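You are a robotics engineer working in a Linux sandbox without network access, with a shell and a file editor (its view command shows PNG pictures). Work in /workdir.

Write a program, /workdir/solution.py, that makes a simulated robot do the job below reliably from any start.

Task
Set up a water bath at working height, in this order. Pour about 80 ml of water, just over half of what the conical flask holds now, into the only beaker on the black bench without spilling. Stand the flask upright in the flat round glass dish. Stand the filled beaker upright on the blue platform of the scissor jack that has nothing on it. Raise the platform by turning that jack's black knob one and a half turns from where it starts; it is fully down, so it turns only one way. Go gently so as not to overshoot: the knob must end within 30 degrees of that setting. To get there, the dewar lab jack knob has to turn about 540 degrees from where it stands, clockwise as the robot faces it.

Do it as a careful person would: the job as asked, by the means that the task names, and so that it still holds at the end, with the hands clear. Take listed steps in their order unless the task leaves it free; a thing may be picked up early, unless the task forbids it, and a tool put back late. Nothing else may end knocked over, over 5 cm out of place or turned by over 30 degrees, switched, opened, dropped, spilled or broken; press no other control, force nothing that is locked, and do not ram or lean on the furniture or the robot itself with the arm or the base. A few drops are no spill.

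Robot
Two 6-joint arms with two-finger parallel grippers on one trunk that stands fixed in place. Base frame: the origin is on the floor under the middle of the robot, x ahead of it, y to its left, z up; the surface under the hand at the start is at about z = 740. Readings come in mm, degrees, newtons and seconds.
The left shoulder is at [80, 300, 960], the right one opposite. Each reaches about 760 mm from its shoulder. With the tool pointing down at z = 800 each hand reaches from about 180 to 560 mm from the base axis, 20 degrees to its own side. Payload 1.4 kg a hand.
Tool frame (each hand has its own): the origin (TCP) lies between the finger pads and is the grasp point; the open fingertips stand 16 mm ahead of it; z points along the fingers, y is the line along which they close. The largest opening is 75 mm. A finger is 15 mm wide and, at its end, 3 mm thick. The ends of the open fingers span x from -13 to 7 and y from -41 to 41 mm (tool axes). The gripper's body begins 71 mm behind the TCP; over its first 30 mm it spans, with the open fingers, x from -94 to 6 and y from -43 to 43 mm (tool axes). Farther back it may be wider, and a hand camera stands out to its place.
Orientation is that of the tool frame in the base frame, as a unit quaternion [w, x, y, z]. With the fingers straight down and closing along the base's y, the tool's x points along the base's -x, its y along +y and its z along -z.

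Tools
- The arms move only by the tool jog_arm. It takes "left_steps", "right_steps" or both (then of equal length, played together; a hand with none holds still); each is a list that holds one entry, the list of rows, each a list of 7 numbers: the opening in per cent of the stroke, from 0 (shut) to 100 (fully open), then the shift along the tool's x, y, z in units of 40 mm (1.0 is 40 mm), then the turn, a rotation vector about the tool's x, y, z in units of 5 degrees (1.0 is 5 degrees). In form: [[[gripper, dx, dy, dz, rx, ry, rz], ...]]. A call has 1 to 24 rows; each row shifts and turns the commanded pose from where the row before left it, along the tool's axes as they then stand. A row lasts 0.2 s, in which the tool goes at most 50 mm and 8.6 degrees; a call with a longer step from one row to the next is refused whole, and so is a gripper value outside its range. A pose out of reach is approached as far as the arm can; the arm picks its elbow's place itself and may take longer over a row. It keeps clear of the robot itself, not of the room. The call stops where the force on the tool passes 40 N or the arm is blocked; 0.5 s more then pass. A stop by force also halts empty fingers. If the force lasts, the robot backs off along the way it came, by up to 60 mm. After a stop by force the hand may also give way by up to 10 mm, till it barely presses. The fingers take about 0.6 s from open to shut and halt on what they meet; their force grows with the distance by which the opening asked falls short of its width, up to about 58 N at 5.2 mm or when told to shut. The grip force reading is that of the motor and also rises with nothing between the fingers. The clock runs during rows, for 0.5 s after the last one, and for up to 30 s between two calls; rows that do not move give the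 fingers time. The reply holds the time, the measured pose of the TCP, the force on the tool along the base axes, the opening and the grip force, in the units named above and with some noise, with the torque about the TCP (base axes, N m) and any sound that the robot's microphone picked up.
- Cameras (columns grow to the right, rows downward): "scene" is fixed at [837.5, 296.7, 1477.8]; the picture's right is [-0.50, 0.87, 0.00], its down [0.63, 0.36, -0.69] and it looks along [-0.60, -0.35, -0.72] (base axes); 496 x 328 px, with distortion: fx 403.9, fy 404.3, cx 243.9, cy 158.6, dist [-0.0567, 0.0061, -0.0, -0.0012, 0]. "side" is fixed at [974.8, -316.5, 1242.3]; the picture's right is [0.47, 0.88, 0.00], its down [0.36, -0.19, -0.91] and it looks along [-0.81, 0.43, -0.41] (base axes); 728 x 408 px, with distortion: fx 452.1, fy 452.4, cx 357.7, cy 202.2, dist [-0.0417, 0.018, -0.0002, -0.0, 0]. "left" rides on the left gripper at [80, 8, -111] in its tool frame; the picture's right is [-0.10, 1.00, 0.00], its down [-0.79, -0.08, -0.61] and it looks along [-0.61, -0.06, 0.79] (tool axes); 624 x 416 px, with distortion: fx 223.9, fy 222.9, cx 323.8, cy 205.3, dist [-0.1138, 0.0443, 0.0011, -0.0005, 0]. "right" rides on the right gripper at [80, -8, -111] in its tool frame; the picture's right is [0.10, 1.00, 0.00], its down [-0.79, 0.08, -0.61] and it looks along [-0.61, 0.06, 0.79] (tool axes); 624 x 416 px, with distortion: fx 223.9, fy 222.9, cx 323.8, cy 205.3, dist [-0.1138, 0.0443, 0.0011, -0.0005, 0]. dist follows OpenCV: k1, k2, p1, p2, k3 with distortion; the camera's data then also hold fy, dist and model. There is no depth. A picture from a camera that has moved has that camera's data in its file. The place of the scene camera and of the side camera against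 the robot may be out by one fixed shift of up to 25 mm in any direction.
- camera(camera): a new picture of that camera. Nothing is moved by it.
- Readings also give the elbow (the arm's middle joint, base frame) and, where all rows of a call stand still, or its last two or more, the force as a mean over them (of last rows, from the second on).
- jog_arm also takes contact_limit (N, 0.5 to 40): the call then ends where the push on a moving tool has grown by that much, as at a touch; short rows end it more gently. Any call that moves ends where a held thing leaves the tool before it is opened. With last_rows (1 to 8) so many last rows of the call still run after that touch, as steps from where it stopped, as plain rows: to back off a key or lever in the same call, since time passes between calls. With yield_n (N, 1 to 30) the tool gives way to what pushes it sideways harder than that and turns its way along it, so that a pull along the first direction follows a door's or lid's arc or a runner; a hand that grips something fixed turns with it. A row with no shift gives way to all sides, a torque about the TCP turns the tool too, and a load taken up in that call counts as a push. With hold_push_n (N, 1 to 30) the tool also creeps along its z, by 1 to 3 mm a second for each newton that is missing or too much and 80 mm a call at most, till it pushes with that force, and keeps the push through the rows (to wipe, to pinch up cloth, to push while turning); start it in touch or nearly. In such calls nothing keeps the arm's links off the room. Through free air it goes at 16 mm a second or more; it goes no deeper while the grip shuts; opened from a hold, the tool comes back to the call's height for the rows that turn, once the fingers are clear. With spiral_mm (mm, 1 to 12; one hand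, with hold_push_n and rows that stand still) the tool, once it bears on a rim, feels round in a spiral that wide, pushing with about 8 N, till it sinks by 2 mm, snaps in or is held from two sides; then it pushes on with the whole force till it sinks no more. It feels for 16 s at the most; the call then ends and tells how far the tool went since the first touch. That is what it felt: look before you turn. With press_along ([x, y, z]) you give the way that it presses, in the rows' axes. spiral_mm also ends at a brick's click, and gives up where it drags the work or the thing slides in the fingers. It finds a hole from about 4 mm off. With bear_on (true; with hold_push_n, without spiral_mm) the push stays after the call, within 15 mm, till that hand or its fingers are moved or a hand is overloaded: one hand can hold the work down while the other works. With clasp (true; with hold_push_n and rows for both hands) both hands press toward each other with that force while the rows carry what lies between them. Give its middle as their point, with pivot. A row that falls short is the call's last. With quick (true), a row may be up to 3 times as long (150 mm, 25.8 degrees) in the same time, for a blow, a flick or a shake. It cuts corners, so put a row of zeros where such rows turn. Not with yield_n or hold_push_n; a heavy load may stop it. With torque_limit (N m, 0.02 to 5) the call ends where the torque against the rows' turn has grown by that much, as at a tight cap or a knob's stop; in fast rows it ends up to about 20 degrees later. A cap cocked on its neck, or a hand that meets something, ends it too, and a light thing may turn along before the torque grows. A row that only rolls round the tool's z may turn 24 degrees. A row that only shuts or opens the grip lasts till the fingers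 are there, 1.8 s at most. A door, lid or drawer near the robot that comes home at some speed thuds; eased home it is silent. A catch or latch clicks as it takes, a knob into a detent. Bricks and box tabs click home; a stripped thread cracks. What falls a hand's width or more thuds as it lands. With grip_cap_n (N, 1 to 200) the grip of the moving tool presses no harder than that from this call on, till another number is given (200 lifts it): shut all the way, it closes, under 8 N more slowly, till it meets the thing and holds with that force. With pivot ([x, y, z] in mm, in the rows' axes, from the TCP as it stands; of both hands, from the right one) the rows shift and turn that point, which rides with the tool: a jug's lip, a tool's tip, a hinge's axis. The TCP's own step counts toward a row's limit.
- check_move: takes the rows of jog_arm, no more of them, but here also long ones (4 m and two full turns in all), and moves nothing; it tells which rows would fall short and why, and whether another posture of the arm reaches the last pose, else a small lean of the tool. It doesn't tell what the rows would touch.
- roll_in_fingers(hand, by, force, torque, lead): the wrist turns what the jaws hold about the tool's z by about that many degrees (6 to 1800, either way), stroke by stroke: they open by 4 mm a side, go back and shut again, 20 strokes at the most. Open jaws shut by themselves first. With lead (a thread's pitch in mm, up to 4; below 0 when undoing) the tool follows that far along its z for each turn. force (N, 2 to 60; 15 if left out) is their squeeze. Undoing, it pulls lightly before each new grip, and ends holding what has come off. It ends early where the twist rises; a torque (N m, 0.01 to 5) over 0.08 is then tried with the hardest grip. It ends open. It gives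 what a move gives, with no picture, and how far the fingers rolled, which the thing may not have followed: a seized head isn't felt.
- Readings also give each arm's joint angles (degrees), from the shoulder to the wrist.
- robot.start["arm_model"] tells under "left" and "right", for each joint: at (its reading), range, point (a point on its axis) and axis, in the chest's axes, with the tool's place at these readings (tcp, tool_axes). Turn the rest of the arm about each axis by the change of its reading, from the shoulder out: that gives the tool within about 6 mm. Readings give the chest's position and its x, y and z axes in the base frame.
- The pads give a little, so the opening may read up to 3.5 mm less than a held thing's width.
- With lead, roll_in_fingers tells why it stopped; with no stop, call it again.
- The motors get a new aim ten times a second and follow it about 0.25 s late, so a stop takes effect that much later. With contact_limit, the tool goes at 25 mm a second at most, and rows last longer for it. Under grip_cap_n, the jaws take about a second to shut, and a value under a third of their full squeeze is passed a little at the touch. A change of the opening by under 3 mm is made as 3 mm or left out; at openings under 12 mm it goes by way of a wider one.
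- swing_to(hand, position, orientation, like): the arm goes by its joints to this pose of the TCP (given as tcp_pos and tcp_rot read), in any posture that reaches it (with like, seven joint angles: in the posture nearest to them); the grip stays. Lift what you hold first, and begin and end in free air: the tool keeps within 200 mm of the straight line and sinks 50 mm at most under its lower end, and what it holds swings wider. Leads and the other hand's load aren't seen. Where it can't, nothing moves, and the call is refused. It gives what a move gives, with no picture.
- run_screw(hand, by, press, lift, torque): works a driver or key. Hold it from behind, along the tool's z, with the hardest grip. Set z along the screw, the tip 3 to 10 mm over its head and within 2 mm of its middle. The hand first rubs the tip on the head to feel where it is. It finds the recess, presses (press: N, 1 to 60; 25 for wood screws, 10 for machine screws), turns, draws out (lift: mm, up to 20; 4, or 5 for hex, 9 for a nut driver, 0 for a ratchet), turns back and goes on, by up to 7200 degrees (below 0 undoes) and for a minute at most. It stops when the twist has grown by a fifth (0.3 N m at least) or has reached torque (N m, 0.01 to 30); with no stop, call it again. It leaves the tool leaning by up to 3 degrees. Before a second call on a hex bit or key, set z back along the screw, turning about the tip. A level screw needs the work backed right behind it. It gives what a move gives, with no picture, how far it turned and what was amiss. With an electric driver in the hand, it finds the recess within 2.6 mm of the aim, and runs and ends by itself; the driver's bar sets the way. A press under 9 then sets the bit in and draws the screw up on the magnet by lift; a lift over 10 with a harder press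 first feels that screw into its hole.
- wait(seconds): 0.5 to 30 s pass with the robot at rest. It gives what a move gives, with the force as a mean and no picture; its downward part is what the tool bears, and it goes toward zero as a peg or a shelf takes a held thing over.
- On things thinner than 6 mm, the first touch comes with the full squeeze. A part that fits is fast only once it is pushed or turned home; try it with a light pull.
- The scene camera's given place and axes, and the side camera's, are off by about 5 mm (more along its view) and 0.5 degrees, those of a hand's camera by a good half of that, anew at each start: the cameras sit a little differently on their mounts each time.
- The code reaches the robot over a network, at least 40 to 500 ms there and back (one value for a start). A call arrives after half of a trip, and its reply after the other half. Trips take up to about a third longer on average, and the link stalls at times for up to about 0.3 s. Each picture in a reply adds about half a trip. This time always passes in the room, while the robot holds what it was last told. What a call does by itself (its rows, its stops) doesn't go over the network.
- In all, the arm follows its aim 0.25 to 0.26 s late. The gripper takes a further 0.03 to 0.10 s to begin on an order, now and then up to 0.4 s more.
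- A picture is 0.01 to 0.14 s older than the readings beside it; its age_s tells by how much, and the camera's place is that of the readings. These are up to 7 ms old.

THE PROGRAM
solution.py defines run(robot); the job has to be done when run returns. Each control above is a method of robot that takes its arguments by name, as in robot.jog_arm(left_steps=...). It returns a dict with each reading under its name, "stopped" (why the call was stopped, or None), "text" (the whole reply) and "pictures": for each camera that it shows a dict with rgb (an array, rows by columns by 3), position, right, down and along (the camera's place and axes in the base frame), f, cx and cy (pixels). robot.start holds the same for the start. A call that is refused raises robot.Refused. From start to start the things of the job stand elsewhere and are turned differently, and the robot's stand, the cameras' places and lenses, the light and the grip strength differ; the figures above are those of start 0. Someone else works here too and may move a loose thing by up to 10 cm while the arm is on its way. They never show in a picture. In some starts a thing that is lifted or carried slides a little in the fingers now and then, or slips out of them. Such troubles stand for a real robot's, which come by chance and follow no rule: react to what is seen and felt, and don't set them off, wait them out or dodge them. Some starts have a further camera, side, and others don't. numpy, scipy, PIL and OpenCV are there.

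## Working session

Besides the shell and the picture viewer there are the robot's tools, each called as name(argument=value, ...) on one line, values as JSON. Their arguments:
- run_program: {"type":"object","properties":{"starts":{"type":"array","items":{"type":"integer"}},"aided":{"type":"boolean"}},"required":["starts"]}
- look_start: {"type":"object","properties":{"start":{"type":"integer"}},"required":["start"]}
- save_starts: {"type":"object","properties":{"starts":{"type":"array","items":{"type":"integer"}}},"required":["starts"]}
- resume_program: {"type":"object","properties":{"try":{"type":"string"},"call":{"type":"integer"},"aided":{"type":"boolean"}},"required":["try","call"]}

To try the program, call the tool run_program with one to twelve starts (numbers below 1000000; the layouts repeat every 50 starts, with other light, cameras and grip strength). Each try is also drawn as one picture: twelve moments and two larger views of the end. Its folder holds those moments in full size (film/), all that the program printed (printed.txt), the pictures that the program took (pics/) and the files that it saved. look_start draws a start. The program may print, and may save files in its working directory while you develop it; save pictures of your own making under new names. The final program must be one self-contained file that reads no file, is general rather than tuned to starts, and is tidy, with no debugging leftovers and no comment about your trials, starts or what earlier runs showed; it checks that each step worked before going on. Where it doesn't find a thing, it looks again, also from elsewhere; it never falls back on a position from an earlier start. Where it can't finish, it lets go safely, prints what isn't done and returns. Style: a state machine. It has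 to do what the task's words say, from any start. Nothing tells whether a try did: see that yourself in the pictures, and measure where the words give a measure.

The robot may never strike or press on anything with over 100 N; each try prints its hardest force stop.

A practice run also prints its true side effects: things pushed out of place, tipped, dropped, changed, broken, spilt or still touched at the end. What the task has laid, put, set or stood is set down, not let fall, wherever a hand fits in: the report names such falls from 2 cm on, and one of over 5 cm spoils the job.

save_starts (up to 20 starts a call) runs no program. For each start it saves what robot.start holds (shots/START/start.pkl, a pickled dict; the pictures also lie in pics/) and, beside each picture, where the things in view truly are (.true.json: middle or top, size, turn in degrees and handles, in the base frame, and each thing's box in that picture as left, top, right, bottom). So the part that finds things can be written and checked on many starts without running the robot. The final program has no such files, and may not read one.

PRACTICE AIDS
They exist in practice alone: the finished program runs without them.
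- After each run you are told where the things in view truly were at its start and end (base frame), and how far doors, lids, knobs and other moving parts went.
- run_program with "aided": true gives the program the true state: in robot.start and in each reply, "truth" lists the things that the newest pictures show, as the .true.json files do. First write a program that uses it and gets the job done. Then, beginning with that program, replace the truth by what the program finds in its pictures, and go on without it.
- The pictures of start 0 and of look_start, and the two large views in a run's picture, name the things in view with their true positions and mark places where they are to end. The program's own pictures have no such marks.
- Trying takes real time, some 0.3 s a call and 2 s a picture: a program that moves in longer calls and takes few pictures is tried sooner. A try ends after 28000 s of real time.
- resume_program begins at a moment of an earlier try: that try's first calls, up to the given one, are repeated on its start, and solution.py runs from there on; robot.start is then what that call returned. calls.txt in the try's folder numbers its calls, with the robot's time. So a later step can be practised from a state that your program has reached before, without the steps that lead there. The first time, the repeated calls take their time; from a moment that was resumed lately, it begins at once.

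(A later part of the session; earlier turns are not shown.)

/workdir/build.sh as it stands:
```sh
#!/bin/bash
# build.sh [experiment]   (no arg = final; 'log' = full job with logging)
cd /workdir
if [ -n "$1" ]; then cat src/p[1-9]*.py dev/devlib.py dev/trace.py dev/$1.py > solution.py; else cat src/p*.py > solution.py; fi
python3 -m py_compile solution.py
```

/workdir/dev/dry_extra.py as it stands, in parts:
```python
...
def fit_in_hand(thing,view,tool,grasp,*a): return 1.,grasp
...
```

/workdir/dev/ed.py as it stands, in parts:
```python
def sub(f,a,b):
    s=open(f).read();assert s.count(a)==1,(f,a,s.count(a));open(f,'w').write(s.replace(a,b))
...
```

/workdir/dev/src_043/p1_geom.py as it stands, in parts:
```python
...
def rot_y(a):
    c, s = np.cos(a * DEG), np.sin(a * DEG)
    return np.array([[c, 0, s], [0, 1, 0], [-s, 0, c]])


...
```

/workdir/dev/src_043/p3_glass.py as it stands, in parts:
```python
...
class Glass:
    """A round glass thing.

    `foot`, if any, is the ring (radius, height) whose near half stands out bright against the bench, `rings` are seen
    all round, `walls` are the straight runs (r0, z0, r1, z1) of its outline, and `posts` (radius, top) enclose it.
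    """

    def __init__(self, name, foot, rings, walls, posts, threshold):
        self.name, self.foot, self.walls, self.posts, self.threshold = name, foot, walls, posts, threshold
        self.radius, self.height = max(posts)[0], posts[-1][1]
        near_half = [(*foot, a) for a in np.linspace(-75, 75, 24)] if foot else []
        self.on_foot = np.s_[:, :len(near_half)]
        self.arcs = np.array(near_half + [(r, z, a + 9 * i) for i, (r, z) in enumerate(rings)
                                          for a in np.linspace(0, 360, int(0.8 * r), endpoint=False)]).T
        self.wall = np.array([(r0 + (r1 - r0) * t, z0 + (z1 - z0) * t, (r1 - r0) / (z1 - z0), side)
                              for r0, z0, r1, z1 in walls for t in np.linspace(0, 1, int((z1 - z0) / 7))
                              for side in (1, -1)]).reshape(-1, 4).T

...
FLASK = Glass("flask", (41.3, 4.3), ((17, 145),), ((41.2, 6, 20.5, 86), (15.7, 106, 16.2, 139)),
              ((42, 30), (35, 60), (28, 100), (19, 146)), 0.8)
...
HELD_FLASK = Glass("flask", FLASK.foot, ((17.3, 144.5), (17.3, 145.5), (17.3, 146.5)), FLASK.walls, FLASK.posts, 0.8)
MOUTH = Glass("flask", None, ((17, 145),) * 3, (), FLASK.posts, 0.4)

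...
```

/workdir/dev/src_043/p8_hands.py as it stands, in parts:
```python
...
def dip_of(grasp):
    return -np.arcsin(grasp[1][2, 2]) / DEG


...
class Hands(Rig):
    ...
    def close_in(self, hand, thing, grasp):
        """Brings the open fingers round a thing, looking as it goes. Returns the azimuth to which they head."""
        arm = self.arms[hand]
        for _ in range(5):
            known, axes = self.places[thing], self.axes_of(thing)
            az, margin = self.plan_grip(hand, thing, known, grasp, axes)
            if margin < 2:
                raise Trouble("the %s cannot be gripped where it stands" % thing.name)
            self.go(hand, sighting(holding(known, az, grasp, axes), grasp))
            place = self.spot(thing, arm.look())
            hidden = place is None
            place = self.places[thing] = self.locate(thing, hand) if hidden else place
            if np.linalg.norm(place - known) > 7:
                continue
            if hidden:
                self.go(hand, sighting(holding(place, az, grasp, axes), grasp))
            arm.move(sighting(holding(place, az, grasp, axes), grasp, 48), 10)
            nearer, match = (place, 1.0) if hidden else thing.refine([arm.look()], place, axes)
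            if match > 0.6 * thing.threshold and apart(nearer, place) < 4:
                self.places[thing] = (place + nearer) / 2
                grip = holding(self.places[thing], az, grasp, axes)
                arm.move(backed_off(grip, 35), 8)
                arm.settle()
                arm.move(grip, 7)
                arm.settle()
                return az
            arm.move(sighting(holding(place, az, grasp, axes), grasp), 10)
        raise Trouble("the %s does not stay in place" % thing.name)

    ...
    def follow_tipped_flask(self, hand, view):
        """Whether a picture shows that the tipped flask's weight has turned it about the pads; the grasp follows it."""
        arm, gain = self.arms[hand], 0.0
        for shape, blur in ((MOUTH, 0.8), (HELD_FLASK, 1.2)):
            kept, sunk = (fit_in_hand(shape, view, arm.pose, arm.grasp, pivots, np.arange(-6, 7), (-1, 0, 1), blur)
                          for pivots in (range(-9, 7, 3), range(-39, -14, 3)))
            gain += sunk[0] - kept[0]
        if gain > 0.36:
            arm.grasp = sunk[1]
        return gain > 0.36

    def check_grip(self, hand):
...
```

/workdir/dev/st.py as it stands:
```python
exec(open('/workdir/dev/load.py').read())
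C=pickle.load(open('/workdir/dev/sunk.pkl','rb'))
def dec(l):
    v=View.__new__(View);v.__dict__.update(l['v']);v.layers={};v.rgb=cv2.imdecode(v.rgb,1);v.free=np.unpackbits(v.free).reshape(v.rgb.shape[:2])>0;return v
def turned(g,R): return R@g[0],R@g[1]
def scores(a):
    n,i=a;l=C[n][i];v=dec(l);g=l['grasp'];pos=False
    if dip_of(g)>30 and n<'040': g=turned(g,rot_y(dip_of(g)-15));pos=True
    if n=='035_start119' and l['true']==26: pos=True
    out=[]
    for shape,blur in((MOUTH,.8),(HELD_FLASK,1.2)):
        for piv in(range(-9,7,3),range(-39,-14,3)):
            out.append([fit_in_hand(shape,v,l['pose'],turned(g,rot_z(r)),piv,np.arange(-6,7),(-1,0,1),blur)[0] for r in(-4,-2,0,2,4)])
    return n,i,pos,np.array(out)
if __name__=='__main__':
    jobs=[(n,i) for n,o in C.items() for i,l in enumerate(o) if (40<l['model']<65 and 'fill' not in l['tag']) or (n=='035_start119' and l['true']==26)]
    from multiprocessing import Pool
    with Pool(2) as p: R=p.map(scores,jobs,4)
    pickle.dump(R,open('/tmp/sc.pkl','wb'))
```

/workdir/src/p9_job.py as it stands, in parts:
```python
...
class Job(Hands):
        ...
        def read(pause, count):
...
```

```bash
cd /workdir && cat > dev/st3.py <<'EOF'
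__name__='x'
exec(open('/workdir/dev/st.py').read())
def arc(lo,hi,r=17,z=145):
    g=Glass('f',None,((r,z),),(),FLASK.posts,.4);g.arcs=np.array([(r,z,a) for a in np.linspace(lo,hi,16)]).T;return g
FAR=arc(120,240)
def sc2(a):
    n,i=a;l=C[n][i];v=dec(l);g=l['grasp'];pos=False
    if dip_of(g)>30 and n<'040': g=turned(g,rot_y(dip_of(g)-15));pos=True
    if n=='035_start119' and l['true']==26: pos=True
    out=[fit_in_hand(FAR,v,l['pose'],g,range(-6,4,3),np.arange(-3,4),(-1,0,1),.8)[0]]
    for s,b in((MOUTH,.8),(HELD_FLASK,1.2)):
        out+=[fit_in_hand(s,v,l['pose'],g,piv,np.arange(-6,7),(-1,0,1),b)[0] for piv in(range(-9,7,3),range(-39,-14,3))]
    return n,i,pos,np.array(out)
import __main__;__main__.sc2=sc2;sc2.__module__='__main__'
R0=pickle.load(open('/tmp/sc.pkl','rb'))
from multiprocessing import Pool
with Pool(2) as p: R=p.map(sc2,[r[:2] for r in R0],4)
for r in R:
    s=r[3];gm,gh=s[2]-s[1],s[4]-s[3]
    if r[2] or s[0]<.5 or gm+gh>.1: print(r[0],r[1],r[2],'far %.2f gm %.2f gh %.2f'%(s[0],gm,gh),s.round(2))
EOF
OMP_NUM_THREADS=1 python3 dev/st3.py
```

```text
035_start119 2 True far -0.14 gm 0.15 gh 0.25 [-0.14  0.21  0.36  0.18  0.43]
036_start127 1 False far 0.30 gm 0.00 gh 0.02 [0.3  0.49 0.49 0.35 0.38]
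037_start110 1 True far 0.25 gm 0.23 gh 0.27 [0.25 0.43 0.66 0.4  0.67]
037_start111 1 True far -0.26 gm 0.23 gh 0.33 [-0.26  0.48  0.71  0.42  0.74]
038_start110 1 True far -0.17 gm 0.20 gh 0.40 [-0.17  0.33  0.53  0.25  0.64]
038_start110 24 True far -0.08 gm 0.28 gh 0.29 [-0.08  0.35  0.63  0.3   0.59]
038_start111 1 True far -0.17 gm 0.20 gh 0.32 [-0.17  0.34  0.54  0.32  0.65]
038_start111 32 True far -0.19 gm 0.23 gh 0.31 [-0.19  0.25  0.48  0.28  0.6 ]
039_start119 1 False far 0.41 gm -0.08 gh 0.05 [0.41 0.43 0.34 0.36 0.41]
039_start119 2 False far 0.45 gm 0.03 gh 0.11 [0.45 0.36 0.39 0.28 0.39]
044_start109 1 False far 0.55 gm 0.02 gh 0.08 [0.55 0.55 0.58 0.42 0.51]
044_start109 2 False far 0.32 gm 0.16 gh 0.26 [0.32 0.48 0.64 0.37 0.62]
```

```bash
cd /workdir && cat dev/ed.py && python3 - <<'EOF'
exec(open('/workdir/dev/ed.py').read())
sub('src/p3_glass.py','''    `foot`, if any, is the ring (radius, height) whose near half stands out bright against the bench, `rings` are seen
    all round, `walls` are the straight runs (r0, z0, r1, z1) of its outline, and `posts` (radius, top) enclose it.
    """

    def __init__(self, name, foot, rings, walls, posts, threshold):''','''    `foot`, if any, is the ring (radius, height) whose near half stands out bright against the bench, `rings` are seen
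    over `span` degrees from their nearest point, `walls` are the straight runs (r0, z0, r1, z1) of its outline, and
    `posts` (radius, top) enclose it.
    """

    def __init__(self, name, foot, rings, walls, posts, threshold, span=(0, 360)):''')
sub('src/p3_glass.py','np.linspace(0, 360, int(0.8 * r), endpoint=False)','np.linspace(*span, int(0.8 * r), endpoint=False)')
sub('src/p3_glass.py','MOUTH = Glass("flask", None, ((17, 145),) * 3, (), FLASK.posts, 0.4)','FAR_LIP = Glass("flask", None, ((17, 145),), (), FLASK.posts, 0.15, span=(120, 250))')
sub('src/p8_hands.py','''        arm, gain = self.arms[hand], 0.0
        for shape, blur in ((MOUTH, 0.8), (HELD_FLASK, 1.2)):
            kept, sunk = (fit_in_hand(shape, view, arm.pose, arm.grasp, pivots, np.arange(-6, 7), (-1, 0, 1), blur)
                          for pivots in (range(-9, 7, 3), range(-39, -14, 3)))
            gain += sunk[0] - kept[0]
        if gain > 0.36:
            arm.grasp = sunk[1]
        return gain > 0.36
''','''        arm = self.arms[hand]
        lip = fit_in_hand(FAR_LIP, view, arm.pose, arm.grasp, range(-6, 4, 3), range(-3, 4), (-1, 0, 1), 0.8)[0]
        kept, sunk = (fit_in_hand(HELD_FLASK, view, arm.pose, arm.grasp, pivots, range(-6, 7), (-1, 0, 1), 1.2)
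                      for pivots in (range(-9, 7, 3), range(-39, -14, 3)))
        turned = lip < FAR_LIP.threshold and sunk[0] > kept[0] + 0.18
        if turned:
            arm.grasp = sunk[1]
        return turned
''')
EOF
grep -n MOUTH src/*.py dev/dry*.py dev/devlib.py dev/trace.py dev/log.py; cat dev/load.py
cat > dev/st4.py <<'EOF'
__name__='x'
exec(open('/workdir/dev/st.py').read())
def sc2(a):
    n,i=a;l=C[n][i];v=dec(l);g=l['grasp'];pos=False
    if dip_of(g)>30 and n<'040': g=turned(g,rot_y(dip_of(g)-15));pos=True
    if n=='035_start119' and l['true']==26: pos=True
    out=[fit_in_hand(FAR_LIP,v,l['pose'],g,range(-6,4,3),np.arange(-3,4),(-1,0,1),.8)[0]]
    out+=[fit_in_hand(HELD_FLASK,v,l['pose'],g,piv,np.arange(-6,7),(-1,0,1),1.2)[0] for piv in(range(-9,7,3),range(-39,-14,3))]
    return n,i,pos,np.array(out)
import __main__;__main__.sc2=sc2;sc2.__module__='__main__'
R0=[(n,i) for n,o in C.items() for i,l in enumerate(o) if (40<l['model']<65 and 'fill' not in l['tag']) or (n=='035_start119' and l['true']==26)]
from multiprocessing import Pool
with Pool(2) as p: R=p.map(sc2,R0,4)
print(len(R))
for r in R:
    s=r[3];gh=s[2]-s[1]
    if r[2] or s[0]<.45 or gh>.1: print(r[0],r[1],r[2],'far %.2f gh %.2f'%(s[0],gh))
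EOF
OMP_NUM_THREADS=1 python3 dev/st4.py
```

```text
def sub(f,a,b):
    s=open(f).read();assert s.count(a)==1,(f,a,s.count(a));open(f,'w').write(s.replace(a,b))
def cut(f,a,b,new):
    s=open(f).read();assert s.count(a)==1,(f,a,s.count(a));i=s.index(a);j=s.index(b,i+1) if b else len(s);open(f,'w').write(s[:i]+new+s[j:])
import sys,pickle,json,glob,os,time
sys.path.insert(0,'/workdir')
from mont import mont
for f in sorted(glob.glob('/workdir/src/p*.py')): exec(compile(open(f).read(),f,'exec'))
np.set_printoptions(precision=2,suppress=True,linewidth=170)
def start_truth(s):
    T={}
    for f in glob.glob(f'/workdir/shots/{s%50}/pics/*.true.json'):
        for t in json.load(open(f))['things']: T.setdefault(t['name'],t)
    return T
def bgr(v,g=.7): return (255*(v.rgb[:,:,::-1]/255.)**g).astype(np.uint8)
def logs(run):
    if isinstance(run,int): run=os.path.basename(glob.glob(f'/workdir/runs/{run:03d}_*')[0])
    D=pickle.load(open(f'/workdir/runs/{run}/log.pkl','rb'))
    L=D if isinstance(D,list) else D['views']
    for l in L:
        v=View.__new__(View);v.__dict__.update(l['v']);l['v']=v
        if v.rgb.ndim<3: v.rgb=cv2.imdecode(v.rgb,1);v.free=np.unpackbits(v.free).reshape(v.rgb.shape[:2])>0
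    if isinstance(D,list): return L
    D['jack']=Jack(*D['jack']);D['start']=int(run.split('start')[1]);return D
def tru(s,jack):
    T=start_truth(s);J=T['dewar lab jack top'];tj=Jack(J['top'][0],J['top'][1],J['yaw']+90)
    return {k:at_height(jack.to_base(tj.to_own(np.array(T[n]['centre'])+(2*heading(T[n]['yaw']) if k=='beaker' else 0))),BENCH) for k,n in (('flask','conical flask'),('beaker','lab beaker'),('dish','petri dish'))}
def rect(v,o,ex,ey,xr,yr,sc,g=.7):
    X,Y=np.meshgrid(np.arange(*xr,1/sc),np.arange(yr[1],yr[0],-1/sc));uv=v.project(o+X[...,None]*ex+Y[...,None]*ey).astype(np.float32)
    im=cv2.remap(bgr(v,g),uv[...,0],uv[...,1],cv2.INTER_CUBIC)
    for x in range(int(np.ceil(xr[0]/10))*10,int(xr[1]),10): cv2.line(im,(int((x-xr[0])*sc),0),(int((x-xr[0])*sc),12),(0,255,0));cv2.putText(im,str(x),(int((x-xr[0])*sc)-8,24),0,.35,(0,255,0))
    for y in range(int(np.ceil(yr[0]/10))*10,int(yr[1]),10): cv2.line(im,(0,int((yr[1]-y)*sc)),(12,int((yr[1]-y)*sc)),(0,255,0));cv2.putText(im,str(y),(14,int((yr[1]-y)*sc)+4),0,.35,(0,255,0))
    return im
GL={'flask':FLASK,'beaker':BEAKER,'dish':DISH}
def tru_at(D,l):
    T=start_truth(D['start']);J=T['dewar lab jack top'];tj=Jack(J['top'][0],J['top'][1],J['yaw']+90);o=tru(D['start'],D['jack'])
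    for r in D['q']:
        if r['t']>l['t']: break
        for t in r['truth'] or []:
            for k,n in (('flask','conical flask'),('beaker','lab beaker'),('dish','petri dish')):
                if t['name']==n: o[k]=D['jack'].to_base(tj.to_own(np.array(t['centre'])+(2*heading(t['yaw']) if k=='beaker' else 0)))-UP*{'flask':72.4,'beaker':47.4,'dish':7}[k]
    return o
def draw(v,g,p,axes=np.eye(3),im=None,col=(0,255,0),sc=1):
    im=cv2.resize(bgr(v),None,fx=sc,fy=sc,interpolation=cv2.INTER_CUBIC) if im is None else im
    P,_=g.outline(((v.p-p)@axes)[None])
    for u in v.project(P[0]@axes.T+p): cv2.circle(im,tuple(((u+.5)*sc).astype(int).tolist()),1 if sc>1 else 0,col,-1)
    return im
124
035_start119 2 True far -0.10 gh 0.25
036_start127 1 False far 0.30 gh 0.02
037_start110 1 True far 0.24 gh 0.27
037_start111 1 True far -0.27 gh 0.33
038_start110 1 True far -0.16 gh 0.40
038_start110 24 True far -0.07 gh 0.29
038_start111 1 True far -0.14 gh 0.32
038_start111 32 True far -0.18 gh 0.31
039_start119 1 False far 0.44 gh 0.05
039_start119 2 False far 0.47 gh 0.11
040_start130 2 False far 0.80 gh 0.13
044_start109 2 False far 0.31 gh 0.26
```

```bash
cd /workdir && ./build.sh log && cp -r src dev/src_045
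```

```text
(no output)
```

run_program(starts=[100,109,150,151,152,153,154,155], aided=true)

```text
start 100: the program ran to its end; ended at 971 s after 478 calls; force stops 0; side effects: none; picture: runs/045_start100/film.png
truly, at the start (base frame, mm): conical flask middle [536.0, -155.0, 812.0], turned -92.0 degrees; lab beaker middle [490.0, 248.0, 787.0], turned -87.0 degrees; petri dish middle [384.0, -174.0, 747.0], turned -127.0 degrees; dewar lab jack top top [480.0, 0.0, 796.0], turned -90.0 degrees; dewar lab jack knob middle [383.0, 0.0, 768.0], turned to -0.0 degrees (shut 0.0, open 5040.0); lid middle [540.0, 360.0, 829.0], turned -90.0 degrees; silica sand jar middle [540.0, 360.0, 786.0], turned -90.0 degrees; lid middle [540.0, 440.0, 829.0], turned -90.0 degrees; soapy water tray middle [528.0, -400.0, 761.0], turned -90.0 degrees; silica gel jar middle [540.0, 440.0, 786.0], turned -90.0 degrees; wiping cloth middle [357.0, 478.0, 741.0], its own corners [[234.0, 604.0, 741.0], [230.0, 365.0, 741.0], [471.0, 358.0, 741.0], [476.0, 597.0, 741.0]], 100% lying open; front organiser lid middle [647.0, 277.0, 896.0], turned to -0.0 degrees (shut 0.0, open 100.0); second organiser lid middle [704.0, 277.0, 896.0], turned to -0.0 degrees (shut 0.0, open 100.0); ultrasonic cleaner start key middle [704.0, -293.0, 815.0], slid to -0.0 (shut 0.0, open 2.0); lab thermometer middle [260.0, -550.0, 745.0], turned -90.0 degrees; dewar lab jack thrust collar middle [390.0, 0.0, 768.0], slid to -0.0 (shut -2.0, open 70.0)
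truly, at the end (base frame, mm): conical flask middle [384.0, -174.0, 824.0], turned -88.0 degrees; lab beaker middle [481.0, -1.0, 857.0], turned -125.0 degrees; petri dish middle [384.0, -174.0, 747.0], turned -130.0 degrees; dewar lab jack top top [481.0, 0.0, 809.0], turned -90.0 degrees; dewar lab jack knob middle [385.0, -1.0, 775.0], turned to 539.3 degrees (shut 0.0, open 5040.0); lid middle [540.0, 360.0, 829.0], turned -90.0 degrees; front organiser lid middle [647.0, 277.0, 896.0], turned to -0.0 degrees (shut 0.0, open 100.0); silica sand jar middle [540.0, 360.0, 786.0], turned -90.0 degrees; slit foam collar middle [715.0, -386.0, 907.0]; soapy water tray middle [528.0, -400.0, 761.0], turned -90.0 degrees; second organiser lid middle [704.0, 277.0, 896.0], turned to -0.0 degrees (shut 0.0, open 100.0); foam pad middle [712.0, -384.0, 882.0]; ultrasonic cleaner lid middle [712.0, -396.0, 867.0], turned to -0.0 degrees (shut 0.0, open 100.0); wiping cloth middle [357.0, 478.0, 741.0], its own corners [[234.0, 604.0, 741.0], [230.0, 365.0, 741.0], [471.0, 358.0, 741.0], [476.0, 597.0, 741.0]], 100% lying open; ultrasonic cleaner start key middle [704.0, -293.0, 815.0], slid to -0.0 (shut 0.0, open 2.0); third organiser lid middle [761.0, 277.0, 896.0], turned to -0.0 degrees (shut 0.0, open 100.0)
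truly, parts that move: dewar lab jack knob turns from 0 (shut) to 5040 (open) degrees: -0 at the start, -0 to 539.3 on the way, 539.3 at the end; front organiser lid turns from 0 (shut) to 100 (open) degrees: -0 at the start, -0 to -0 on the way, -0 at the end; second organiser lid turns from 0 (shut) to 100 (open) degrees: -0 at the start, -0 to -0 on the way, -0 at the end; ultrasonic cleaner start key slides from 0 (shut) to 2 (open) mm: -0 at the start, -0 to -0 on the way, -0 at the end; dewar lab jack thrust collar slides from -2 (shut) to 70 (open) mm: -0 at the start, -0 to 6.8 on the way, 6.8 at the end; dewar lab jack platform slides from 0 (shut) to 126 (open) mm: -0 at the start, -0 to 13.5 on the way, 13.5 at the end; dewar lab jack lower inner arm turns from -2 (shut) to 62 (open) degrees: -0 at the start, -0 to 2.4 on the way, 2.4 at the end; dewar lab jack upper outer arm turns from -2 (shut) to 62 (open) degrees: -0 at the start, -0 to 4.8 on the way, 4.8 at the end

start 109: the program ran to its end; ended at 691 s after 441 calls; force stops 0; side effects: none; picture: runs/045_start109/film.png
truly, at the start (base frame, mm): conical flask middle [627.0, -212.0, 812.0], turned 88.0 degrees; lab beaker middle [416.0, 193.0, 787.0], turned 73.0 degrees; petri dish middle [522.0, -310.0, 747.0], turned -172.0 degrees; dewar lab jack top top [580.0, 0.0, 796.0], turned -90.0 degrees; dewar lab jack knob middle [483.0, 0.0, 768.0], turned to -0.0 degrees (shut 0.0, open 5040.0); wiping cloth middle [457.0, 478.0, 741.0], its own corners [[334.0, 604.0, 741.0], [330.0, 365.0, 741.0], [571.0, 358.0, 741.0], [576.0, 597.0, 741.0]], 100% lying open; lid middle [640.0, 360.0, 829.0], turned -90.0 degrees; silica sand jar middle [640.0, 360.0, 786.0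], turned -90.0 degrees; soapy water tray middle [628.0, -400.0, 761.0], turned -90.0 degrees; lab thermometer middle [360.0, -550.0, 745.0], turned -90.0 degrees; silica gel jar middle [640.0, 440.0, 786.0], turned -90.0 degrees; marker pen middle [430.0, -600.0, 749.0], turned -90.0 degrees; dewar lab jack thrust collar middle [490.0, 0.0, 768.0], slid to -0.0 (shut -2.0, open 70.0); front organiser lid middle [747.0, 277.0, 896.0], turned to -0.0 degrees (shut 0.0, open 100.0); dewar lab jack lower inner arm middle [536.0, 0.0, 764.0], turned to -0.0 degrees (shut -2.0, open 62.0); dewar lab jack upper inner arm middle [548.0, 0.0, 779.0], turned to -0.0 degrees (shut -2.0, open 62.0)
truly, at the end (base frame, mm): conical flask middle [523.0, -313.0, 824.0], turned 75.0 degrees; lab beaker middle [579.0, -4.0, 857.0], turned 103.0 degrees; petri dish middle [523.0, -313.0, 747.0], turned -175.0 degrees; dewar lab jack top top [577.0, 0.0, 809.0], turned -90.0 degrees; dewar lab jack knob middle [481.0, 0.0, 775.0], turned to 539.7 degrees (shut 0.0, open 5040.0); wiping cloth middle [457.0, 478.0, 741.0], its own corners [[334.0, 604.0, 741.0], [330.0, 365.0, 741.0], [571.0, 358.0, 741.0], [576.0, 597.0, 741.0]], 100% lying open; silica sand jar middle [640.0, 360.0, 786.0], turned -90.0 degrees; front organiser lid middle [747.0, 277.0, 896.0], turned to -0.0 degrees (shut 0.0, open 100.0); soapy water tray middle [628.0, -400.0, 761.0], turned -90.0 degrees; lab thermometer middle [360.0, -550.0, 745.0], turned -90.0 degrees; marker pen middle [430.0, -600.0, 749.0], turned -90.0 degrees; second organiser lid middle [804.0, 277.0, 896.0], turned to -0.0 degrees (shut 0.0, open 100.0); slit foam collar middle [815.0, -386.0, 907.0]; foam pad middle [812.0, -384.0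, 882.0]
truly, parts that move: dewar lab jack knob turns from 0 (shut) to 5040 (open) degrees: -0 at the start, -0 to 539.7 on the way, 539.7 at the end; dewar lab jack thrust collar slides from -2 (shut) to 70 (open) mm: -0 at the start, -0 to 6.8 on the way, 6.8 at the end; front organiser lid turns from 0 (shut) to 100 (open) degrees: -0 at the start, -0 to -0 on the way, -0 at the end; dewar lab jack lower inner arm turns from -2 (shut) to 62 (open) degrees: -0 at the start, -0 to 2.4 on the way, 2.4 at the end; dewar lab jack upper inner arm turns from -2 (shut) to 62 (open) degrees: -0 at the start, -0 to 4.8 on the way, 4.8 at the end; dewar lab jack platform slides from 0 (shut) to 126 (open) mm: -0 at the start, -0 to 13.5 on the way, 13.5 at the end; dewar lab jack upper outer arm turns from -2 (shut) to 62 (open) degrees: -0 at the start, -0 to 4.8 on the way, 4.8 at the end; dewar lab jack lower outer arm turns from -2 (shut) to 62 (open) degrees: -0 at the start, -0 to 4.8 on the way, 4.8 at the end
Trouble: the flask cannot be gripped where it stands

start 150: the program ran to its end; ended at 879 s after 490 calls; force stops 0; side effects: none; picture: runs/045_start150/film.png
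truly, at the start (base frame, mm): conical flask middle [536.0, -155.0, 812.0], turned -92.0 degrees; lab beaker middle [490.0, 248.0, 787.0], turned -87.0 degrees; petri dish middle [384.0, -174.0, 747.0], turned -127.0 degrees; dewar lab jack top top [480.0, 0.0, 796.0], turned -90.0 degrees; dewar lab jack knob middle [383.0, 0.0, 768.0], turned to -0.0 degrees (shut 0.0, open 5040.0); lid middle [540.0, 360.0, 829.0], turned -90.0 degrees; silica sand jar middle [540.0, 360.0, 786.0], turned -90.0 degrees; soapy water tray middle [528.0, -400.0, 761.0], turned -90.0 degrees; lid middle [540.0, 440.0, 829.0], turned -90.0 degrees; silica gel jar middle [540.0, 440.0, 786.0], turned -90.0 degrees; wiping cloth middle [357.0, 478.0, 741.0], its own corners [[234.0, 604.0, 741.0], [230.0, 365.0, 741.0], [471.0, 358.0, 741.0], [476.0, 597.0, 741.0]], 100% lying open; front organiser lid middle [647.0, 277.0, 896.0], turned to -0.0 degrees (shut 0.0, open 100.0); second organiser lid middle [704.0, 277.0, 896.0], turned to -0.0 degrees (shut 0.0, open 100.0); ultrasonic cleaner start key middle [704.0, -293.0, 815.0], slid to -0.0 (shut 0.0, open 2.0); lab thermometer middle [260.0, -550.0, 745.0], turned -90.0 degrees; dewar lab jack thrust collar middle [390.0, 0.0, 768.0], slid to -0.0 (shut -2.0, open 70.0)
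truly, at the end (base frame, mm): conical flask middle [388.0, -173.0, 824.0], turned -88.0 degrees; lab beaker middle [478.0, 1.0, 857.0], turned -114.0 degrees; petri dish middle [388.0, -173.0, 747.0], turned -130.0 degrees; dewar lab jack top top [480.0, 0.0, 809.0], turned -90.0 degrees; dewar lab jack knob middle [384.0, 0.0, 775.0], turned to 539.4 degrees (shut 0.0, open 5040.0); lid middle [540.0, 360.0, 829.0], turned -90.0 degrees; lid middle [540.0, 440.0, 829.0], turned -90.0 degrees; front organiser lid middle [647.0, 277.0, 896.0], turned to -0.0 degrees (shut 0.0, open 100.0); silica sand jar middle [540.0, 360.0, 786.0], turned -90.0 degrees; silica gel jar middle [540.0, 440.0, 786.0], turned -90.0 degrees; slit foam collar middle [715.0, -386.0, 907.0]; soapy water tray middle [528.0, -400.0, 761.0], turned -90.0 degrees; second organiser lid middle [704.0, 277.0, 896.0], turned to -0.0 degrees (shut 0.0, open 100.0); foam pad middle [712.0, -384.0, 882.0]; ultrasonic cleaner lid middle [712.0, -396.0, 867.0], turned to -0.0 degrees (shut 0.0, open 100.0); wiping cloth middle [357.0, 478.0, 741.0], its own corners [[234.0, 604.0, 741.0], [230.0, 365.0, 741.0], [471.0, 358.0, 741.0], [476.0, 597.0, 741.0]], 100% lying open
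truly, parts that move: dewar lab jack knob turns from 0 (shut) to 5040 (open) degrees: -0 at the start, -0 to 539.4 on the way, 539.4 at the end; front organiser lid turns from 0 (shut) to 100 (open) degrees: -0 at the start, -0 to -0 on the way, -0 at the end; second organiser lid turns from 0 (shut) to 100 (open) degrees: -0 at the start, -0 to -0 on the way, -0 at the end; ultrasonic cleaner start key slides from 0 (shut) to 2 (open) mm: -0 at the start, -0 to -0 on the way, -0 at the end; dewar lab jack thrust collar slides from -2 (shut) to 70 (open) mm: -0 at the start, -0 to 6.8 on the way, 6.8 at the end; dewar lab jack platform slides from 0 (shut) to 126 (open) mm: -0 at the start, -0 to 13.5 on the way, 13.5 at the end; dewar lab jack lower inner arm turns from -2 (shut) to 62 (open) degrees: -0 at the start, -0 to 2.4 on the way, 2.4 at the end; dewar lab jack upper outer arm turns from -2 (shut) to 62 (open) degrees: -0 at the start, -0 to 4.8 on the way, 4.8 at the end

start 151: the program ran to its end; ended at 583 s after 395 calls; force stops 0; side effects: none; picture: runs/045_start151/film.png
truly, at the start (base frame, mm): conical flask middle [534.0, -299.0, 812.0], turned 147.0 degrees; lab beaker middle [366.0, 138.0, 787.0], turned -170.0 degrees; petri dish middle [375.0, -276.0, 747.0], turned 138.0 degrees; dewar lab jack top top [530.0, -50.0, 796.0], turned -90.0 degrees; dewar lab jack knob middle [433.0, -50.0, 768.0], turned to -0.0 degrees (shut 0.0, open 5040.0); wiping cloth middle [407.0, 428.0, 741.0], its own corners [[284.0, 554.0, 741.0], [280.0, 315.0, 741.0], [521.0, 308.0, 741.0], [526.0, 547.0, 741.0]], 100% lying open; lid middle [590.0, 310.0, 829.0], turned -90.0 degrees; lid middle [590.0, 390.0, 829.0],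 turned -90.0 degrees; silica sand jar middle [590.0, 310.0, 786.0], turned -90.0 degrees; silica gel jar middle [590.0, 390.0, 786.0], turned -90.0 degrees; soapy water tray middle [578.0, -450.0, 761.0], turned -90.0 degrees; dewar lab jack thrust collar middle [440.0, -50.0, 768.0], slid to -0.0 (shut -2.0, open 70.0); dewar lab jack lower inner arm middle [486.0, -50.0, 764.0], turned to -0.0 degrees (shut -2.0, open 62.0); dewar lab jack platform middle [530.0, -50.0, 793.0], slid to -0.0 (shut 0.0, open 126.0); front organiser lid middle [697.0, 227.0, 896.0], turned to -0.0 degrees (shut 0.0, open 100.0); dewar lab jack middle [530.0, -50.0, 748.0], turned -90.0 degrees
truly, at the end (base frame, mm): conical flask middle [374.0, -278.0, 824.0], turned 152.0 degrees; lab beaker middle [534.0, -52.0, 857.0], turned -139.0 degrees; petri dish middle [374.0, -278.0, 747.0], turned 138.0 degrees; dewar lab jack top top [530.0, -50.0, 809.0], turned -90.0 degrees; dewar lab jack knob middle [434.0, -50.0, 775.0], turned to 539.1 degrees (shut 0.0, open 5040.0); lid middle [590.0, 390.0, 829.0], turned -90.0 degrees; lid middle [590.0, 310.0, 829.0], turned -90.0 degrees; wiping cloth middle [407.0, 428.0, 741.0], its own corners [[284.0, 554.0, 741.0], [280.0, 315.0, 741.0], [521.0, 308.0, 741.0], [526.0, 547.0, 741.0]], 100% lying open; silica gel jar middle [590.0, 390.0, 786.0], turned -90.0 degrees; silica sand jar middle [590.0, 310.0, 786.0], turned -90.0 degrees; front organiser lid middle [697.0, 227.0, 896.0], turned to -0.0 degrees (shut 0.0, open 100.0); soapy water tray middle [578.0, -450.0, 761.0], turned -90.0 degrees; slit foam collar middle [765.0, -436.0, 907.0]; foam pad middle [762.0, -434.0, 882.0]; second organiser lid middle [754.0, 227.0, 896.0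], turned to -0.0 degrees (shut 0.0, open 100.0); ultrasonic cleaner lid middle [762.0, -446.0, 867.0], turned to -0.0 degrees (shut 0.0, open 100.0)
truly, parts that move: dewar lab jack knob turns from 0 (shut) to 5040 (open) degrees: -0 at the start, -0 to 539.1 on the way, 539.1 at the end; dewar lab jack thrust collar slides from -2 (shut) to 70 (open) mm: -0 at the start, -0 to 6.8 on the way, 6.8 at the end; dewar lab jack lower inner arm turns from -2 (shut) to 62 (open) degrees: -0 at the start, -0 to 2.4 on the way, 2.4 at the end; dewar lab jack platform slides from 0 (shut) to 126 (open) mm: -0 at the start, -0 to 13.5 on the way, 13.5 at the end; front organiser lid turns from 0 (shut) to 100 (open) degrees: -0 at the start, -0 to -0 on the way, -0 at the end; dewar lab jack upper outer arm turns from -2 (shut) to 62 (open) degrees: -0 at the start, -0 to 4.8 on the way, 4.8 at the end; dewar lab jack lower outer arm turns from -2 (shut) to 62 (open) degrees: -0 at the start, -0 to 4.8 on the way, 4.8 at the end; second organiser lid turns from 0 (shut) to 100 (open) degrees: -0 at the start, -0 to -0 on the way, -0 at the end

start 152: the program ran to its end; ended at 592 s after 410 calls; force stops 0; side effects: none; picture: runs/045_start152/film.png
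truly, at the start (base frame, mm): conical flask middle [608.0, -241.0, 812.0], turned 26.0 degrees; lab beaker middle [411.0, 176.0, 787.0], turned 62.0 degrees; petri dish middle [446.0, -226.0, 747.0], turned -30.0 degrees; dewar lab jack top top [580.0, 0.0, 796.0], turned -90.0 degrees; dewar lab jack knob middle [483.0, 0.0, 768.0], turned to -0.0 degrees (shut 0.0, open 5040.0); wiping cloth middle [457.0, 478.0, 741.0], its own corners [[334.0, 604.0, 741.0], [330.0, 365.0, 741.0], [571.0, 358.0, 741.0], [576.0, 597.0, 741.0]], 100% lying open; lid middle [640.0, 360.0, 829.0], turned -90.0 degrees; silica sand jar middle [640.0, 360.0, 786.0], turned -90.0 degrees; soapy water tray middle [628.0, -400.0, 761.0], turned -90.0 degrees; lid middle [640.0, 440.0, 829.0], turned -90.0 degrees; lab thermometer middle [360.0, -550.0, 745.0], turned -90.0 degrees; silica gel jar middle [640.0, 440.0, 786.0], turned -90.0 degrees; marker pen middle [430.0, -600.0, 749.0], turned -90.0 degrees; dewar lab jack thrust collar middle [490.0, 0.0, 768.0], slid to -0.0 (shut -2.0, open 70.0); front organiser lid middle [747.0, 277.0, 896.0], turned to -0.0 degrees (shut 0.0, open 100.0); dewar lab jack lower inner arm middle [536.0, 0.0, 764.0], turned to -0.0 degrees (shut -2.0, open 62.0)
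truly, at the end (base frame, mm): conical flask middle [446.0, -227.0, 824.0], turned 26.0 degrees; lab beaker middle [580.0, -7.0, 857.0], turned 81.0 degrees; petri dish middle [446.0, -227.0, 747.0], turned -32.0 degrees; dewar lab jack top top [578.0, 0.0, 809.0], turned -90.0 degrees; dewar lab jack knob middle [482.0, 0.0, 775.0], turned to 538.9 degrees (shut 0.0, open 5040.0); lid middle [640.0, 360.0, 829.0], turned -90.0 degrees; lid middle [640.0, 440.0, 829.0], turned -90.0 degrees; wiping cloth middle [457.0, 478.0, 741.0], its own corners [[334.0, 604.0, 741.0], [330.0, 365.0, 741.0], [571.0, 358.0, 741.0], [576.0, 597.0, 741.0]], 100% lying open; silica sand jar middle [640.0, 360.0, 786.0], turned -90.0 degrees; soapy water tray middle [628.0, -400.0, 761.0], turned -90.0 degrees; front organiser lid middle [747.0, 277.0, 896.0], turned to -0.0 degrees (shut 0.0, open 100.0); silica gel jar middle [640.0, 440.0, 786.0], turned -90.0 degrees; lab thermometer middle [360.0, -550.0, 745.0], turned -90.0 degrees; marker pen middle [430.0, -600.0, 749.0], turned -90.0 degrees; slit foam collar middle [815.0, -386.0, 907.0]; second organiser lid middle [804.0, 277.0, 896.0], turned to -0.0 degrees (shut 0.0, open 100.0)
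truly, parts that move: dewar lab jack knob turns from 0 (shut) to 5040 (open) degrees: -0 at the start, -0 to 538.9 on the way, 538.9 at the end; dewar lab jack thrust collar slides from -2 (shut) to 70 (open) mm: -0 at the start, -0 to 6.8 on the way, 6.8 at the end; front organiser lid turns from 0 (shut) to 100 (open) degrees: -0 at the start, -0 to -0 on the way, -0 at the end; dewar lab jack lower inner arm turns from -2 (shut) to 62 (open) degrees: -0 at the start, -0 to 2.4 on the way, 2.4 at the end; dewar lab jack upper inner arm turns from -2 (shut) to 62 (open) degrees: -0 at the start, -0 to 4.8 on the way, 4.8 at the end; dewar lab jack platform slides from 0 (shut) to 126 (open) mm: -0 at the start, -0 to 13.5 on the way, 13.5 at the end; dewar lab jack upper outer arm turns from -2 (shut) to 62 (open) degrees: -0 at the start, -0 to 4.8 on the way, 4.8 at the end; dewar lab jack lower outer arm turns from -2 (shut) to 62 (open) degrees: -0 at the start, -0 to 4.8 on the way, 4.8 at the end

start 153: the program ran to its end; ended at 612 s after 413 calls; force stops 0; side effects: none; picture: runs/045_start153/film.png
truly, at the start (base frame, mm): conical flask middle [581.0, -252.0, 812.0], turned -100.0 degrees; lab beaker middle [531.0, 162.0, 787.0], turned -86.0 degrees; petri dish middle [421.0, -203.0, 747.0], turned -118.0 degrees; dewar lab jack top top [530.0, 0.0, 796.0], turned -90.0 degrees; dewar lab jack knob middle [433.0, 0.0, 768.0], turned to -0.0 degrees (shut 0.0, open 5040.0); lid middle [590.0, 360.0, 829.0], turned -90.0 degrees; wiping cloth middle [407.0, 478.0, 741.0], its own corners [[284.0, 604.0, 741.0], [280.0, 365.0, 741.0], [521.0, 358.0, 741.0], [526.0, 597.0, 741.0]], 100% lying open; silica sand jar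 middle [590.0, 360.0, 786.0], turned -90.0 degrees; soapy water tray middle [578.0, -400.0, 761.0], turned -90.0 degrees; silica gel jar middle [590.0, 440.0, 786.0], turned -90.0 degrees; front organiser lid middle [697.0, 277.0, 896.0], turned to -0.0 degrees (shut 0.0, open 100.0); lab thermometer middle [310.0, -550.0, 745.0], turned -90.0 degrees; dewar lab jack thrust collar middle [440.0, 0.0, 768.0], slid to -0.0 (shut -2.0, open 70.0); marker pen middle [380.0, -600.0, 749.0], turned -90.0 degrees; centring ring middle [696.0, 173.0, 832.0], turned 70.0 degrees; dewar lab jack upper inner arm middle [498.0, 0.0, 779.0], turned to -0.0 degrees (shut -2.0, open 62.0)
truly, at the end (base frame, mm): conical flask middle [424.0, -203.0, 824.0], turned -90.0 degrees; lab beaker middle [531.0, -2.0, 857.0], turned -66.0 degrees; petri dish middle [424.0, -203.0, 747.0], turned -119.0 degrees; dewar lab jack top top [530.0, 0.0, 809.0], turned -90.0 degrees; dewar lab jack knob middle [434.0, 0.0, 775.0], turned to 539.0 degrees (shut 0.0, open 5040.0); front organiser lid middle [697.0, 277.0, 896.0], turned to -0.0 degrees (shut 0.0, open 100.0); soapy water tray middle [578.0, -400.0, 761.0], turned -90.0 degrees; wiping cloth middle [407.0, 478.0, 741.0], its own corners [[284.0, 604.0, 741.0], [280.0, 365.0, 741.0], [521.0, 358.0, 741.0], [526.0, 597.0, 741.0]], 100% lying open; slit foam collar middle [765.0, -386.0, 907.0]; second organiser lid middle [754.0, 277.0, 896.0], turned to -0.0 degrees (shut 0.0, open 100.0); foam pad middle [762.0, -384.0, 882.0]; lab thermometer middle [310.0, -550.0, 745.0], turned -90.0 degrees; ultrasonic cleaner lid middle [762.0, -396.0, 867.0], turned to -0.0 degrees (shut 0.0, open 100.0); marker pen middle [380.0, -600.0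, 749.0], turned -90.0 degrees; centring ring middle [696.0, 173.0, 832.0], turned 70.0 degrees; ultrasonic cleaner start key middle [754.0, -293.0, 815.0], slid to -0.0 (shut 0.0, open 2.0)
truly, parts that move: dewar lab jack knob turns from 0 (shut) to 5040 (open) degrees: -0 at the start, -0 to 539 on the way, 539 at the end; front organiser lid turns from 0 (shut) to 100 (open) degrees: -0 at the start, -0 to -0 on the way, -0 at the end; dewar lab jack thrust collar slides from -2 (shut) to 70 (open) mm: -0 at the start, -0 to 6.8 on the way, 6.8 at the end; dewar lab jack upper inner arm turns from -2 (shut) to 62 (open) degrees: -0 at the start, -0 to 4.8 on the way, 4.8 at the end; dewar lab jack lower inner arm turns from -2 (shut) to 62 (open) degrees: -0 at the start, -0 to 2.4 on the way, 2.4 at the end; second organiser lid turns from 0 (shut) to 100 (open) degrees: -0 at the start, -0 to -0 on the way, -0 at the end; dewar lab jack platform slides from 0 (shut) to 126 (open) mm: -0 at the start, -0 to 13.5 on the way, 13.5 at the end; dewar lab jack upper outer arm turns from -2 (shut) to 62 (open) degrees: -0 at the start, -0 to 4.8 on the way, 4.8 at the end

start 154: the program ran to its end; ended at 849 s after 486 calls; force stops 0; side effects: none; picture: runs/045_start154/film.png
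truly, at the start (base frame, mm): conical flask middle [532.0, -190.0, 812.0], turned 105.0 degrees; lab beaker middle [320.0, 89.0, 787.0], turned -143.0 degrees; petri dish middle [292.0, -269.0, 747.0], turned -118.0 degrees; dewar lab jack top top [480.0, 0.0, 796.0], turned -90.0 degrees; dewar lab jack knob middle [383.0, 0.0, 768.0], turned to -0.0 degrees (shut 0.0, open 5040.0); lid middle [540.0, 360.0, 829.0], turned -90.0 degrees; silica sand jar middle [540.0, 360.0, 786.0], turned -90.0 degrees; soapy water tray middle [528.0, -400.0, 761.0], turned -90.0 degrees; silica gel jar middle [540.0, 440.0, 786.0], turned -90.0 degrees; wiping cloth middle [357.0, 478.0, 741.0], its own corners [[234.0, 604.0, 741.0], [230.0, 365.0, 741.0], [471.0, 358.0, 741.0], [476.0, 597.0, 741.0]], 100% lying open; front organiser lid middle [647.0, 277.0, 896.0], turned to -0.0 degrees (shut 0.0, open 100.0); second organiser lid middle [704.0, 277.0, 896.0], turned to -0.0 degrees (shut 0.0, open 100.0); ultrasonic cleaner start key middle [704.0, -293.0, 815.0], slid to -0.0 (shut 0.0, open 2.0); dewar lab jack thrust collar middle [390.0, 0.0, 768.0], slid to -0.0 (shut -2.0, open 70.0); lab thermometer middle [260.0, -550.0, 745.0], turned -90.0 degrees; dewar lab jack platform middle [480.0, 0.0, 793.0], slid to -0.0 (shut 0.0, open 126.0)
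truly, at the end (base frame, mm): conical flask middle [295.0, -270.0, 824.0], turned 81.0 degrees; lab beaker middle [479.0, 0.0, 857.0], turned -104.0 degrees; petri dish middle [295.0, -270.0, 747.0], turned -119.0 degrees; dewar lab jack top top [478.0, 0.0, 809.0], turned -90.0 degrees; dewar lab jack knob middle [382.0, 0.0, 775.0], turned to 538.2 degrees (shut 0.0, open 5040.0); lid middle [540.0, 360.0, 829.0], turned -90.0 degrees; front organiser lid middle [647.0, 277.0, 896.0], turned to -0.0 degrees (shut 0.0, open 100.0); slit foam collar middle [715.0, -386.0, 907.0]; soapy water tray middle [528.0, -400.0, 761.0], turned -90.0 degrees; second organiser lid middle [704.0, 277.0, 896.0], turned to -0.0 degrees (shut 0.0, open 100.0); foam pad middle [712.0, -384.0, 882.0]; ultrasonic cleaner lid middle [712.0, -396.0, 867.0], turned to -0.0 degrees (shut 0.0, open 100.0); wiping cloth middle [357.0, 478.0, 741.0], its own corners [[234.0, 604.0, 741.0], [230.0, 365.0, 741.0], [471.0, 358.0, 741.0], [476.0, 597.0, 741.0]], 100% lying open; ultrasonic cleaner start key middle [704.0, -293.0, 815.0], slid to -0.0 (shut 0.0, open 2.0); third organiser lid middle [761.0, 277.0, 896.0], turned to -0.0 degrees (shut 0.0, open 100.0); lab thermometer middle [260.0, -550.0, 745.0], turned -90.0 degrees
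truly, parts that move: dewar lab jack knob turns from 0 (shut) to 5040 (open) degrees: -0 at the start, -0 to 538.2 on the way, 538.2 at the end; front organiser lid turns from 0 (shut) to 100 (open) degrees: -0 at the start, -0 to -0 on the way, -0 at the end; second organiser lid turns from 0 (shut) to 100 (open) degrees: -0 at the start, -0 to -0 on the way, -0 at the end; ultrasonic cleaner start key slides from 0 (shut) to 2 (open) mm: -0 at the start, -0 to -0 on the way, -0 at the end; dewar lab jack thrust collar slides from -2 (shut) to 70 (open) mm: -0 at the start, -0 to 6.8 on the way, 6.8 at the end; dewar lab jack platform slides from 0 (shut) to 126 (open) mm: -0 at the start, -0 to 13.5 on the way, 13.5 at the end; ultrasonic cleaner lid turns from 0 (shut) to 100 (open) degrees: -0 at the start, -0 to -0 on the way, -0 at the end; dewar lab jack lower inner arm turns from -2 (shut) to 62 (open) degrees: -0 at the start, -0 to 2.4 on the way, 2.4 at the end
Trouble: the flask has slid in the fingers

start 155: the program ran to its end; ended at 924 s after 473 calls; force stops 0; side effects: none; picture: runs/045_start155/film.png
truly, at the start (base frame, mm): conical flask middle [480.0, -227.0, 812.0], turned -93.0 degrees; lab beaker middle [373.0, 280.0, 787.0], turned -162.0 degrees; petri dish middle [272.0, -323.0, 747.0], turned 167.0 degrees; dewar lab jack top top [480.0, 0.0, 796.0], turned -90.0 degrees; dewar lab jack knob middle [383.0, 0.0, 768.0], turned to -0.0 degrees (shut 0.0, open 5040.0); lid middle [540.0, 360.0, 829.0], turned -90.0 degrees; silica sand jar middle [540.0, 360.0, 786.0], turned -90.0 degrees; lid middle [540.0, 440.0, 829.0], turned -90.0 degrees; soapy water tray middle [528.0, -400.0, 761.0], turned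 -90.0 degrees; silica gel jar middle [540.0, 440.0, 786.0], turned -90.0 degrees; wiping cloth middle [357.0, 478.0, 741.0], its own corners [[234.0, 604.0, 741.0], [230.0, 365.0, 741.0], [471.0, 358.0, 741.0], [476.0, 597.0, 741.0]], 100% lying open; front organiser lid middle [647.0, 277.0, 896.0], turned to -0.0 degrees (shut 0.0, open 100.0); second organiser lid middle [704.0, 277.0, 896.0], turned to -0.0 degrees (shut 0.0, open 100.0); blank flange middle [701.0, 303.0, 834.0], turned -50.0 degrees; ultrasonic cleaner start key middle [704.0, -293.0, 815.0], slid to -0.0 (shut 0.0, open 2.0); blank flange middle [703.0, 251.0, 834.0], turned -10.0 degrees
truly, at the end (base frame, mm): conical flask middle [273.0, -325.0, 824.0], turned 179.0 degrees; lab beaker middle [479.0, -2.0, 857.0], turned -154.0 degrees; petri dish middle [273.0, -324.0, 747.0], turned 169.0 degrees; dewar lab jack top top [478.0, 0.0, 809.0], turned -90.0 degrees; dewar lab jack knob middle [382.0, 0.0, 775.0], turned to 540.1 degrees (shut 0.0, open 5040.0); lid middle [540.0, 360.0, 829.0], turned -90.0 degrees; lid middle [540.0, 440.0, 829.0], turned -90.0 degrees; front organiser lid middle [647.0, 277.0, 896.0], turned to -0.0 degrees (shut 0.0, open 100.0); silica sand jar middle [540.0, 360.0, 786.0], turned -90.0 degrees; silica gel jar middle [540.0, 440.0, 786.0], turned -90.0 degrees; soapy water tray middle [528.0, -400.0, 761.0], turned -90.0 degrees; slit foam collar middle [715.0, -386.0, 907.0]; second organiser lid middle [704.0, 277.0, 896.0], turned to -0.0 degrees (shut 0.0, open 100.0); foam pad middle [712.0, -384.0, 882.0]; ultrasonic cleaner lid middle [712.0, -396.0, 867.0], turned to -0.0 degrees (shut 0.0, open 100.0); wiping cloth middle [357.0, 478.0,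 741.0], its own corners [[234.0, 604.0, 741.0], [230.0, 365.0, 741.0], [471.0, 358.0, 741.0], [476.0, 597.0, 741.0]], 100% lying open
truly, parts that move: dewar lab jack knob turns from 0 (shut) to 5040 (open) degrees: -0 at the start, -0 to 540.1 on the way, 540.1 at the end; front organiser lid turns from 0 (shut) to 100 (open) degrees: -0 at the start, -0 to -0 on the way, -0 at the end; second organiser lid turns from 0 (shut) to 100 (open) degrees: -0 at the start, -0 to -0 on the way, -0 at the end; ultrasonic cleaner start key slides from 0 (shut) to 2 (open) mm: -0 at the start, -0 to -0 on the way, -0 at the end; dewar lab jack platform slides from 0 (shut) to 126 (open) mm: -0 at the start, -0 to 13.5 on the way, 13.5 at the end; dewar lab jack thrust collar slides from -2 (shut) to 70 (open) mm: -0 at the start, -0 to 6.8 on the way, 6.8 at the end; dewar lab jack lower inner arm turns from -2 (shut) to 62 (open) degrees: -0 at the start, -0 to 2.4 on the way, 2.4 at the end; dewar lab jack upper outer arm turns from -2 (shut) to 62 (open) degrees: -0 at the start, -0 to 4.9 on the way, 4.9 at the end
Trouble: the right arm was stopped: stopped in row 12 (right hand): the held thing left the tool; the commanded pose is now the measured one
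```

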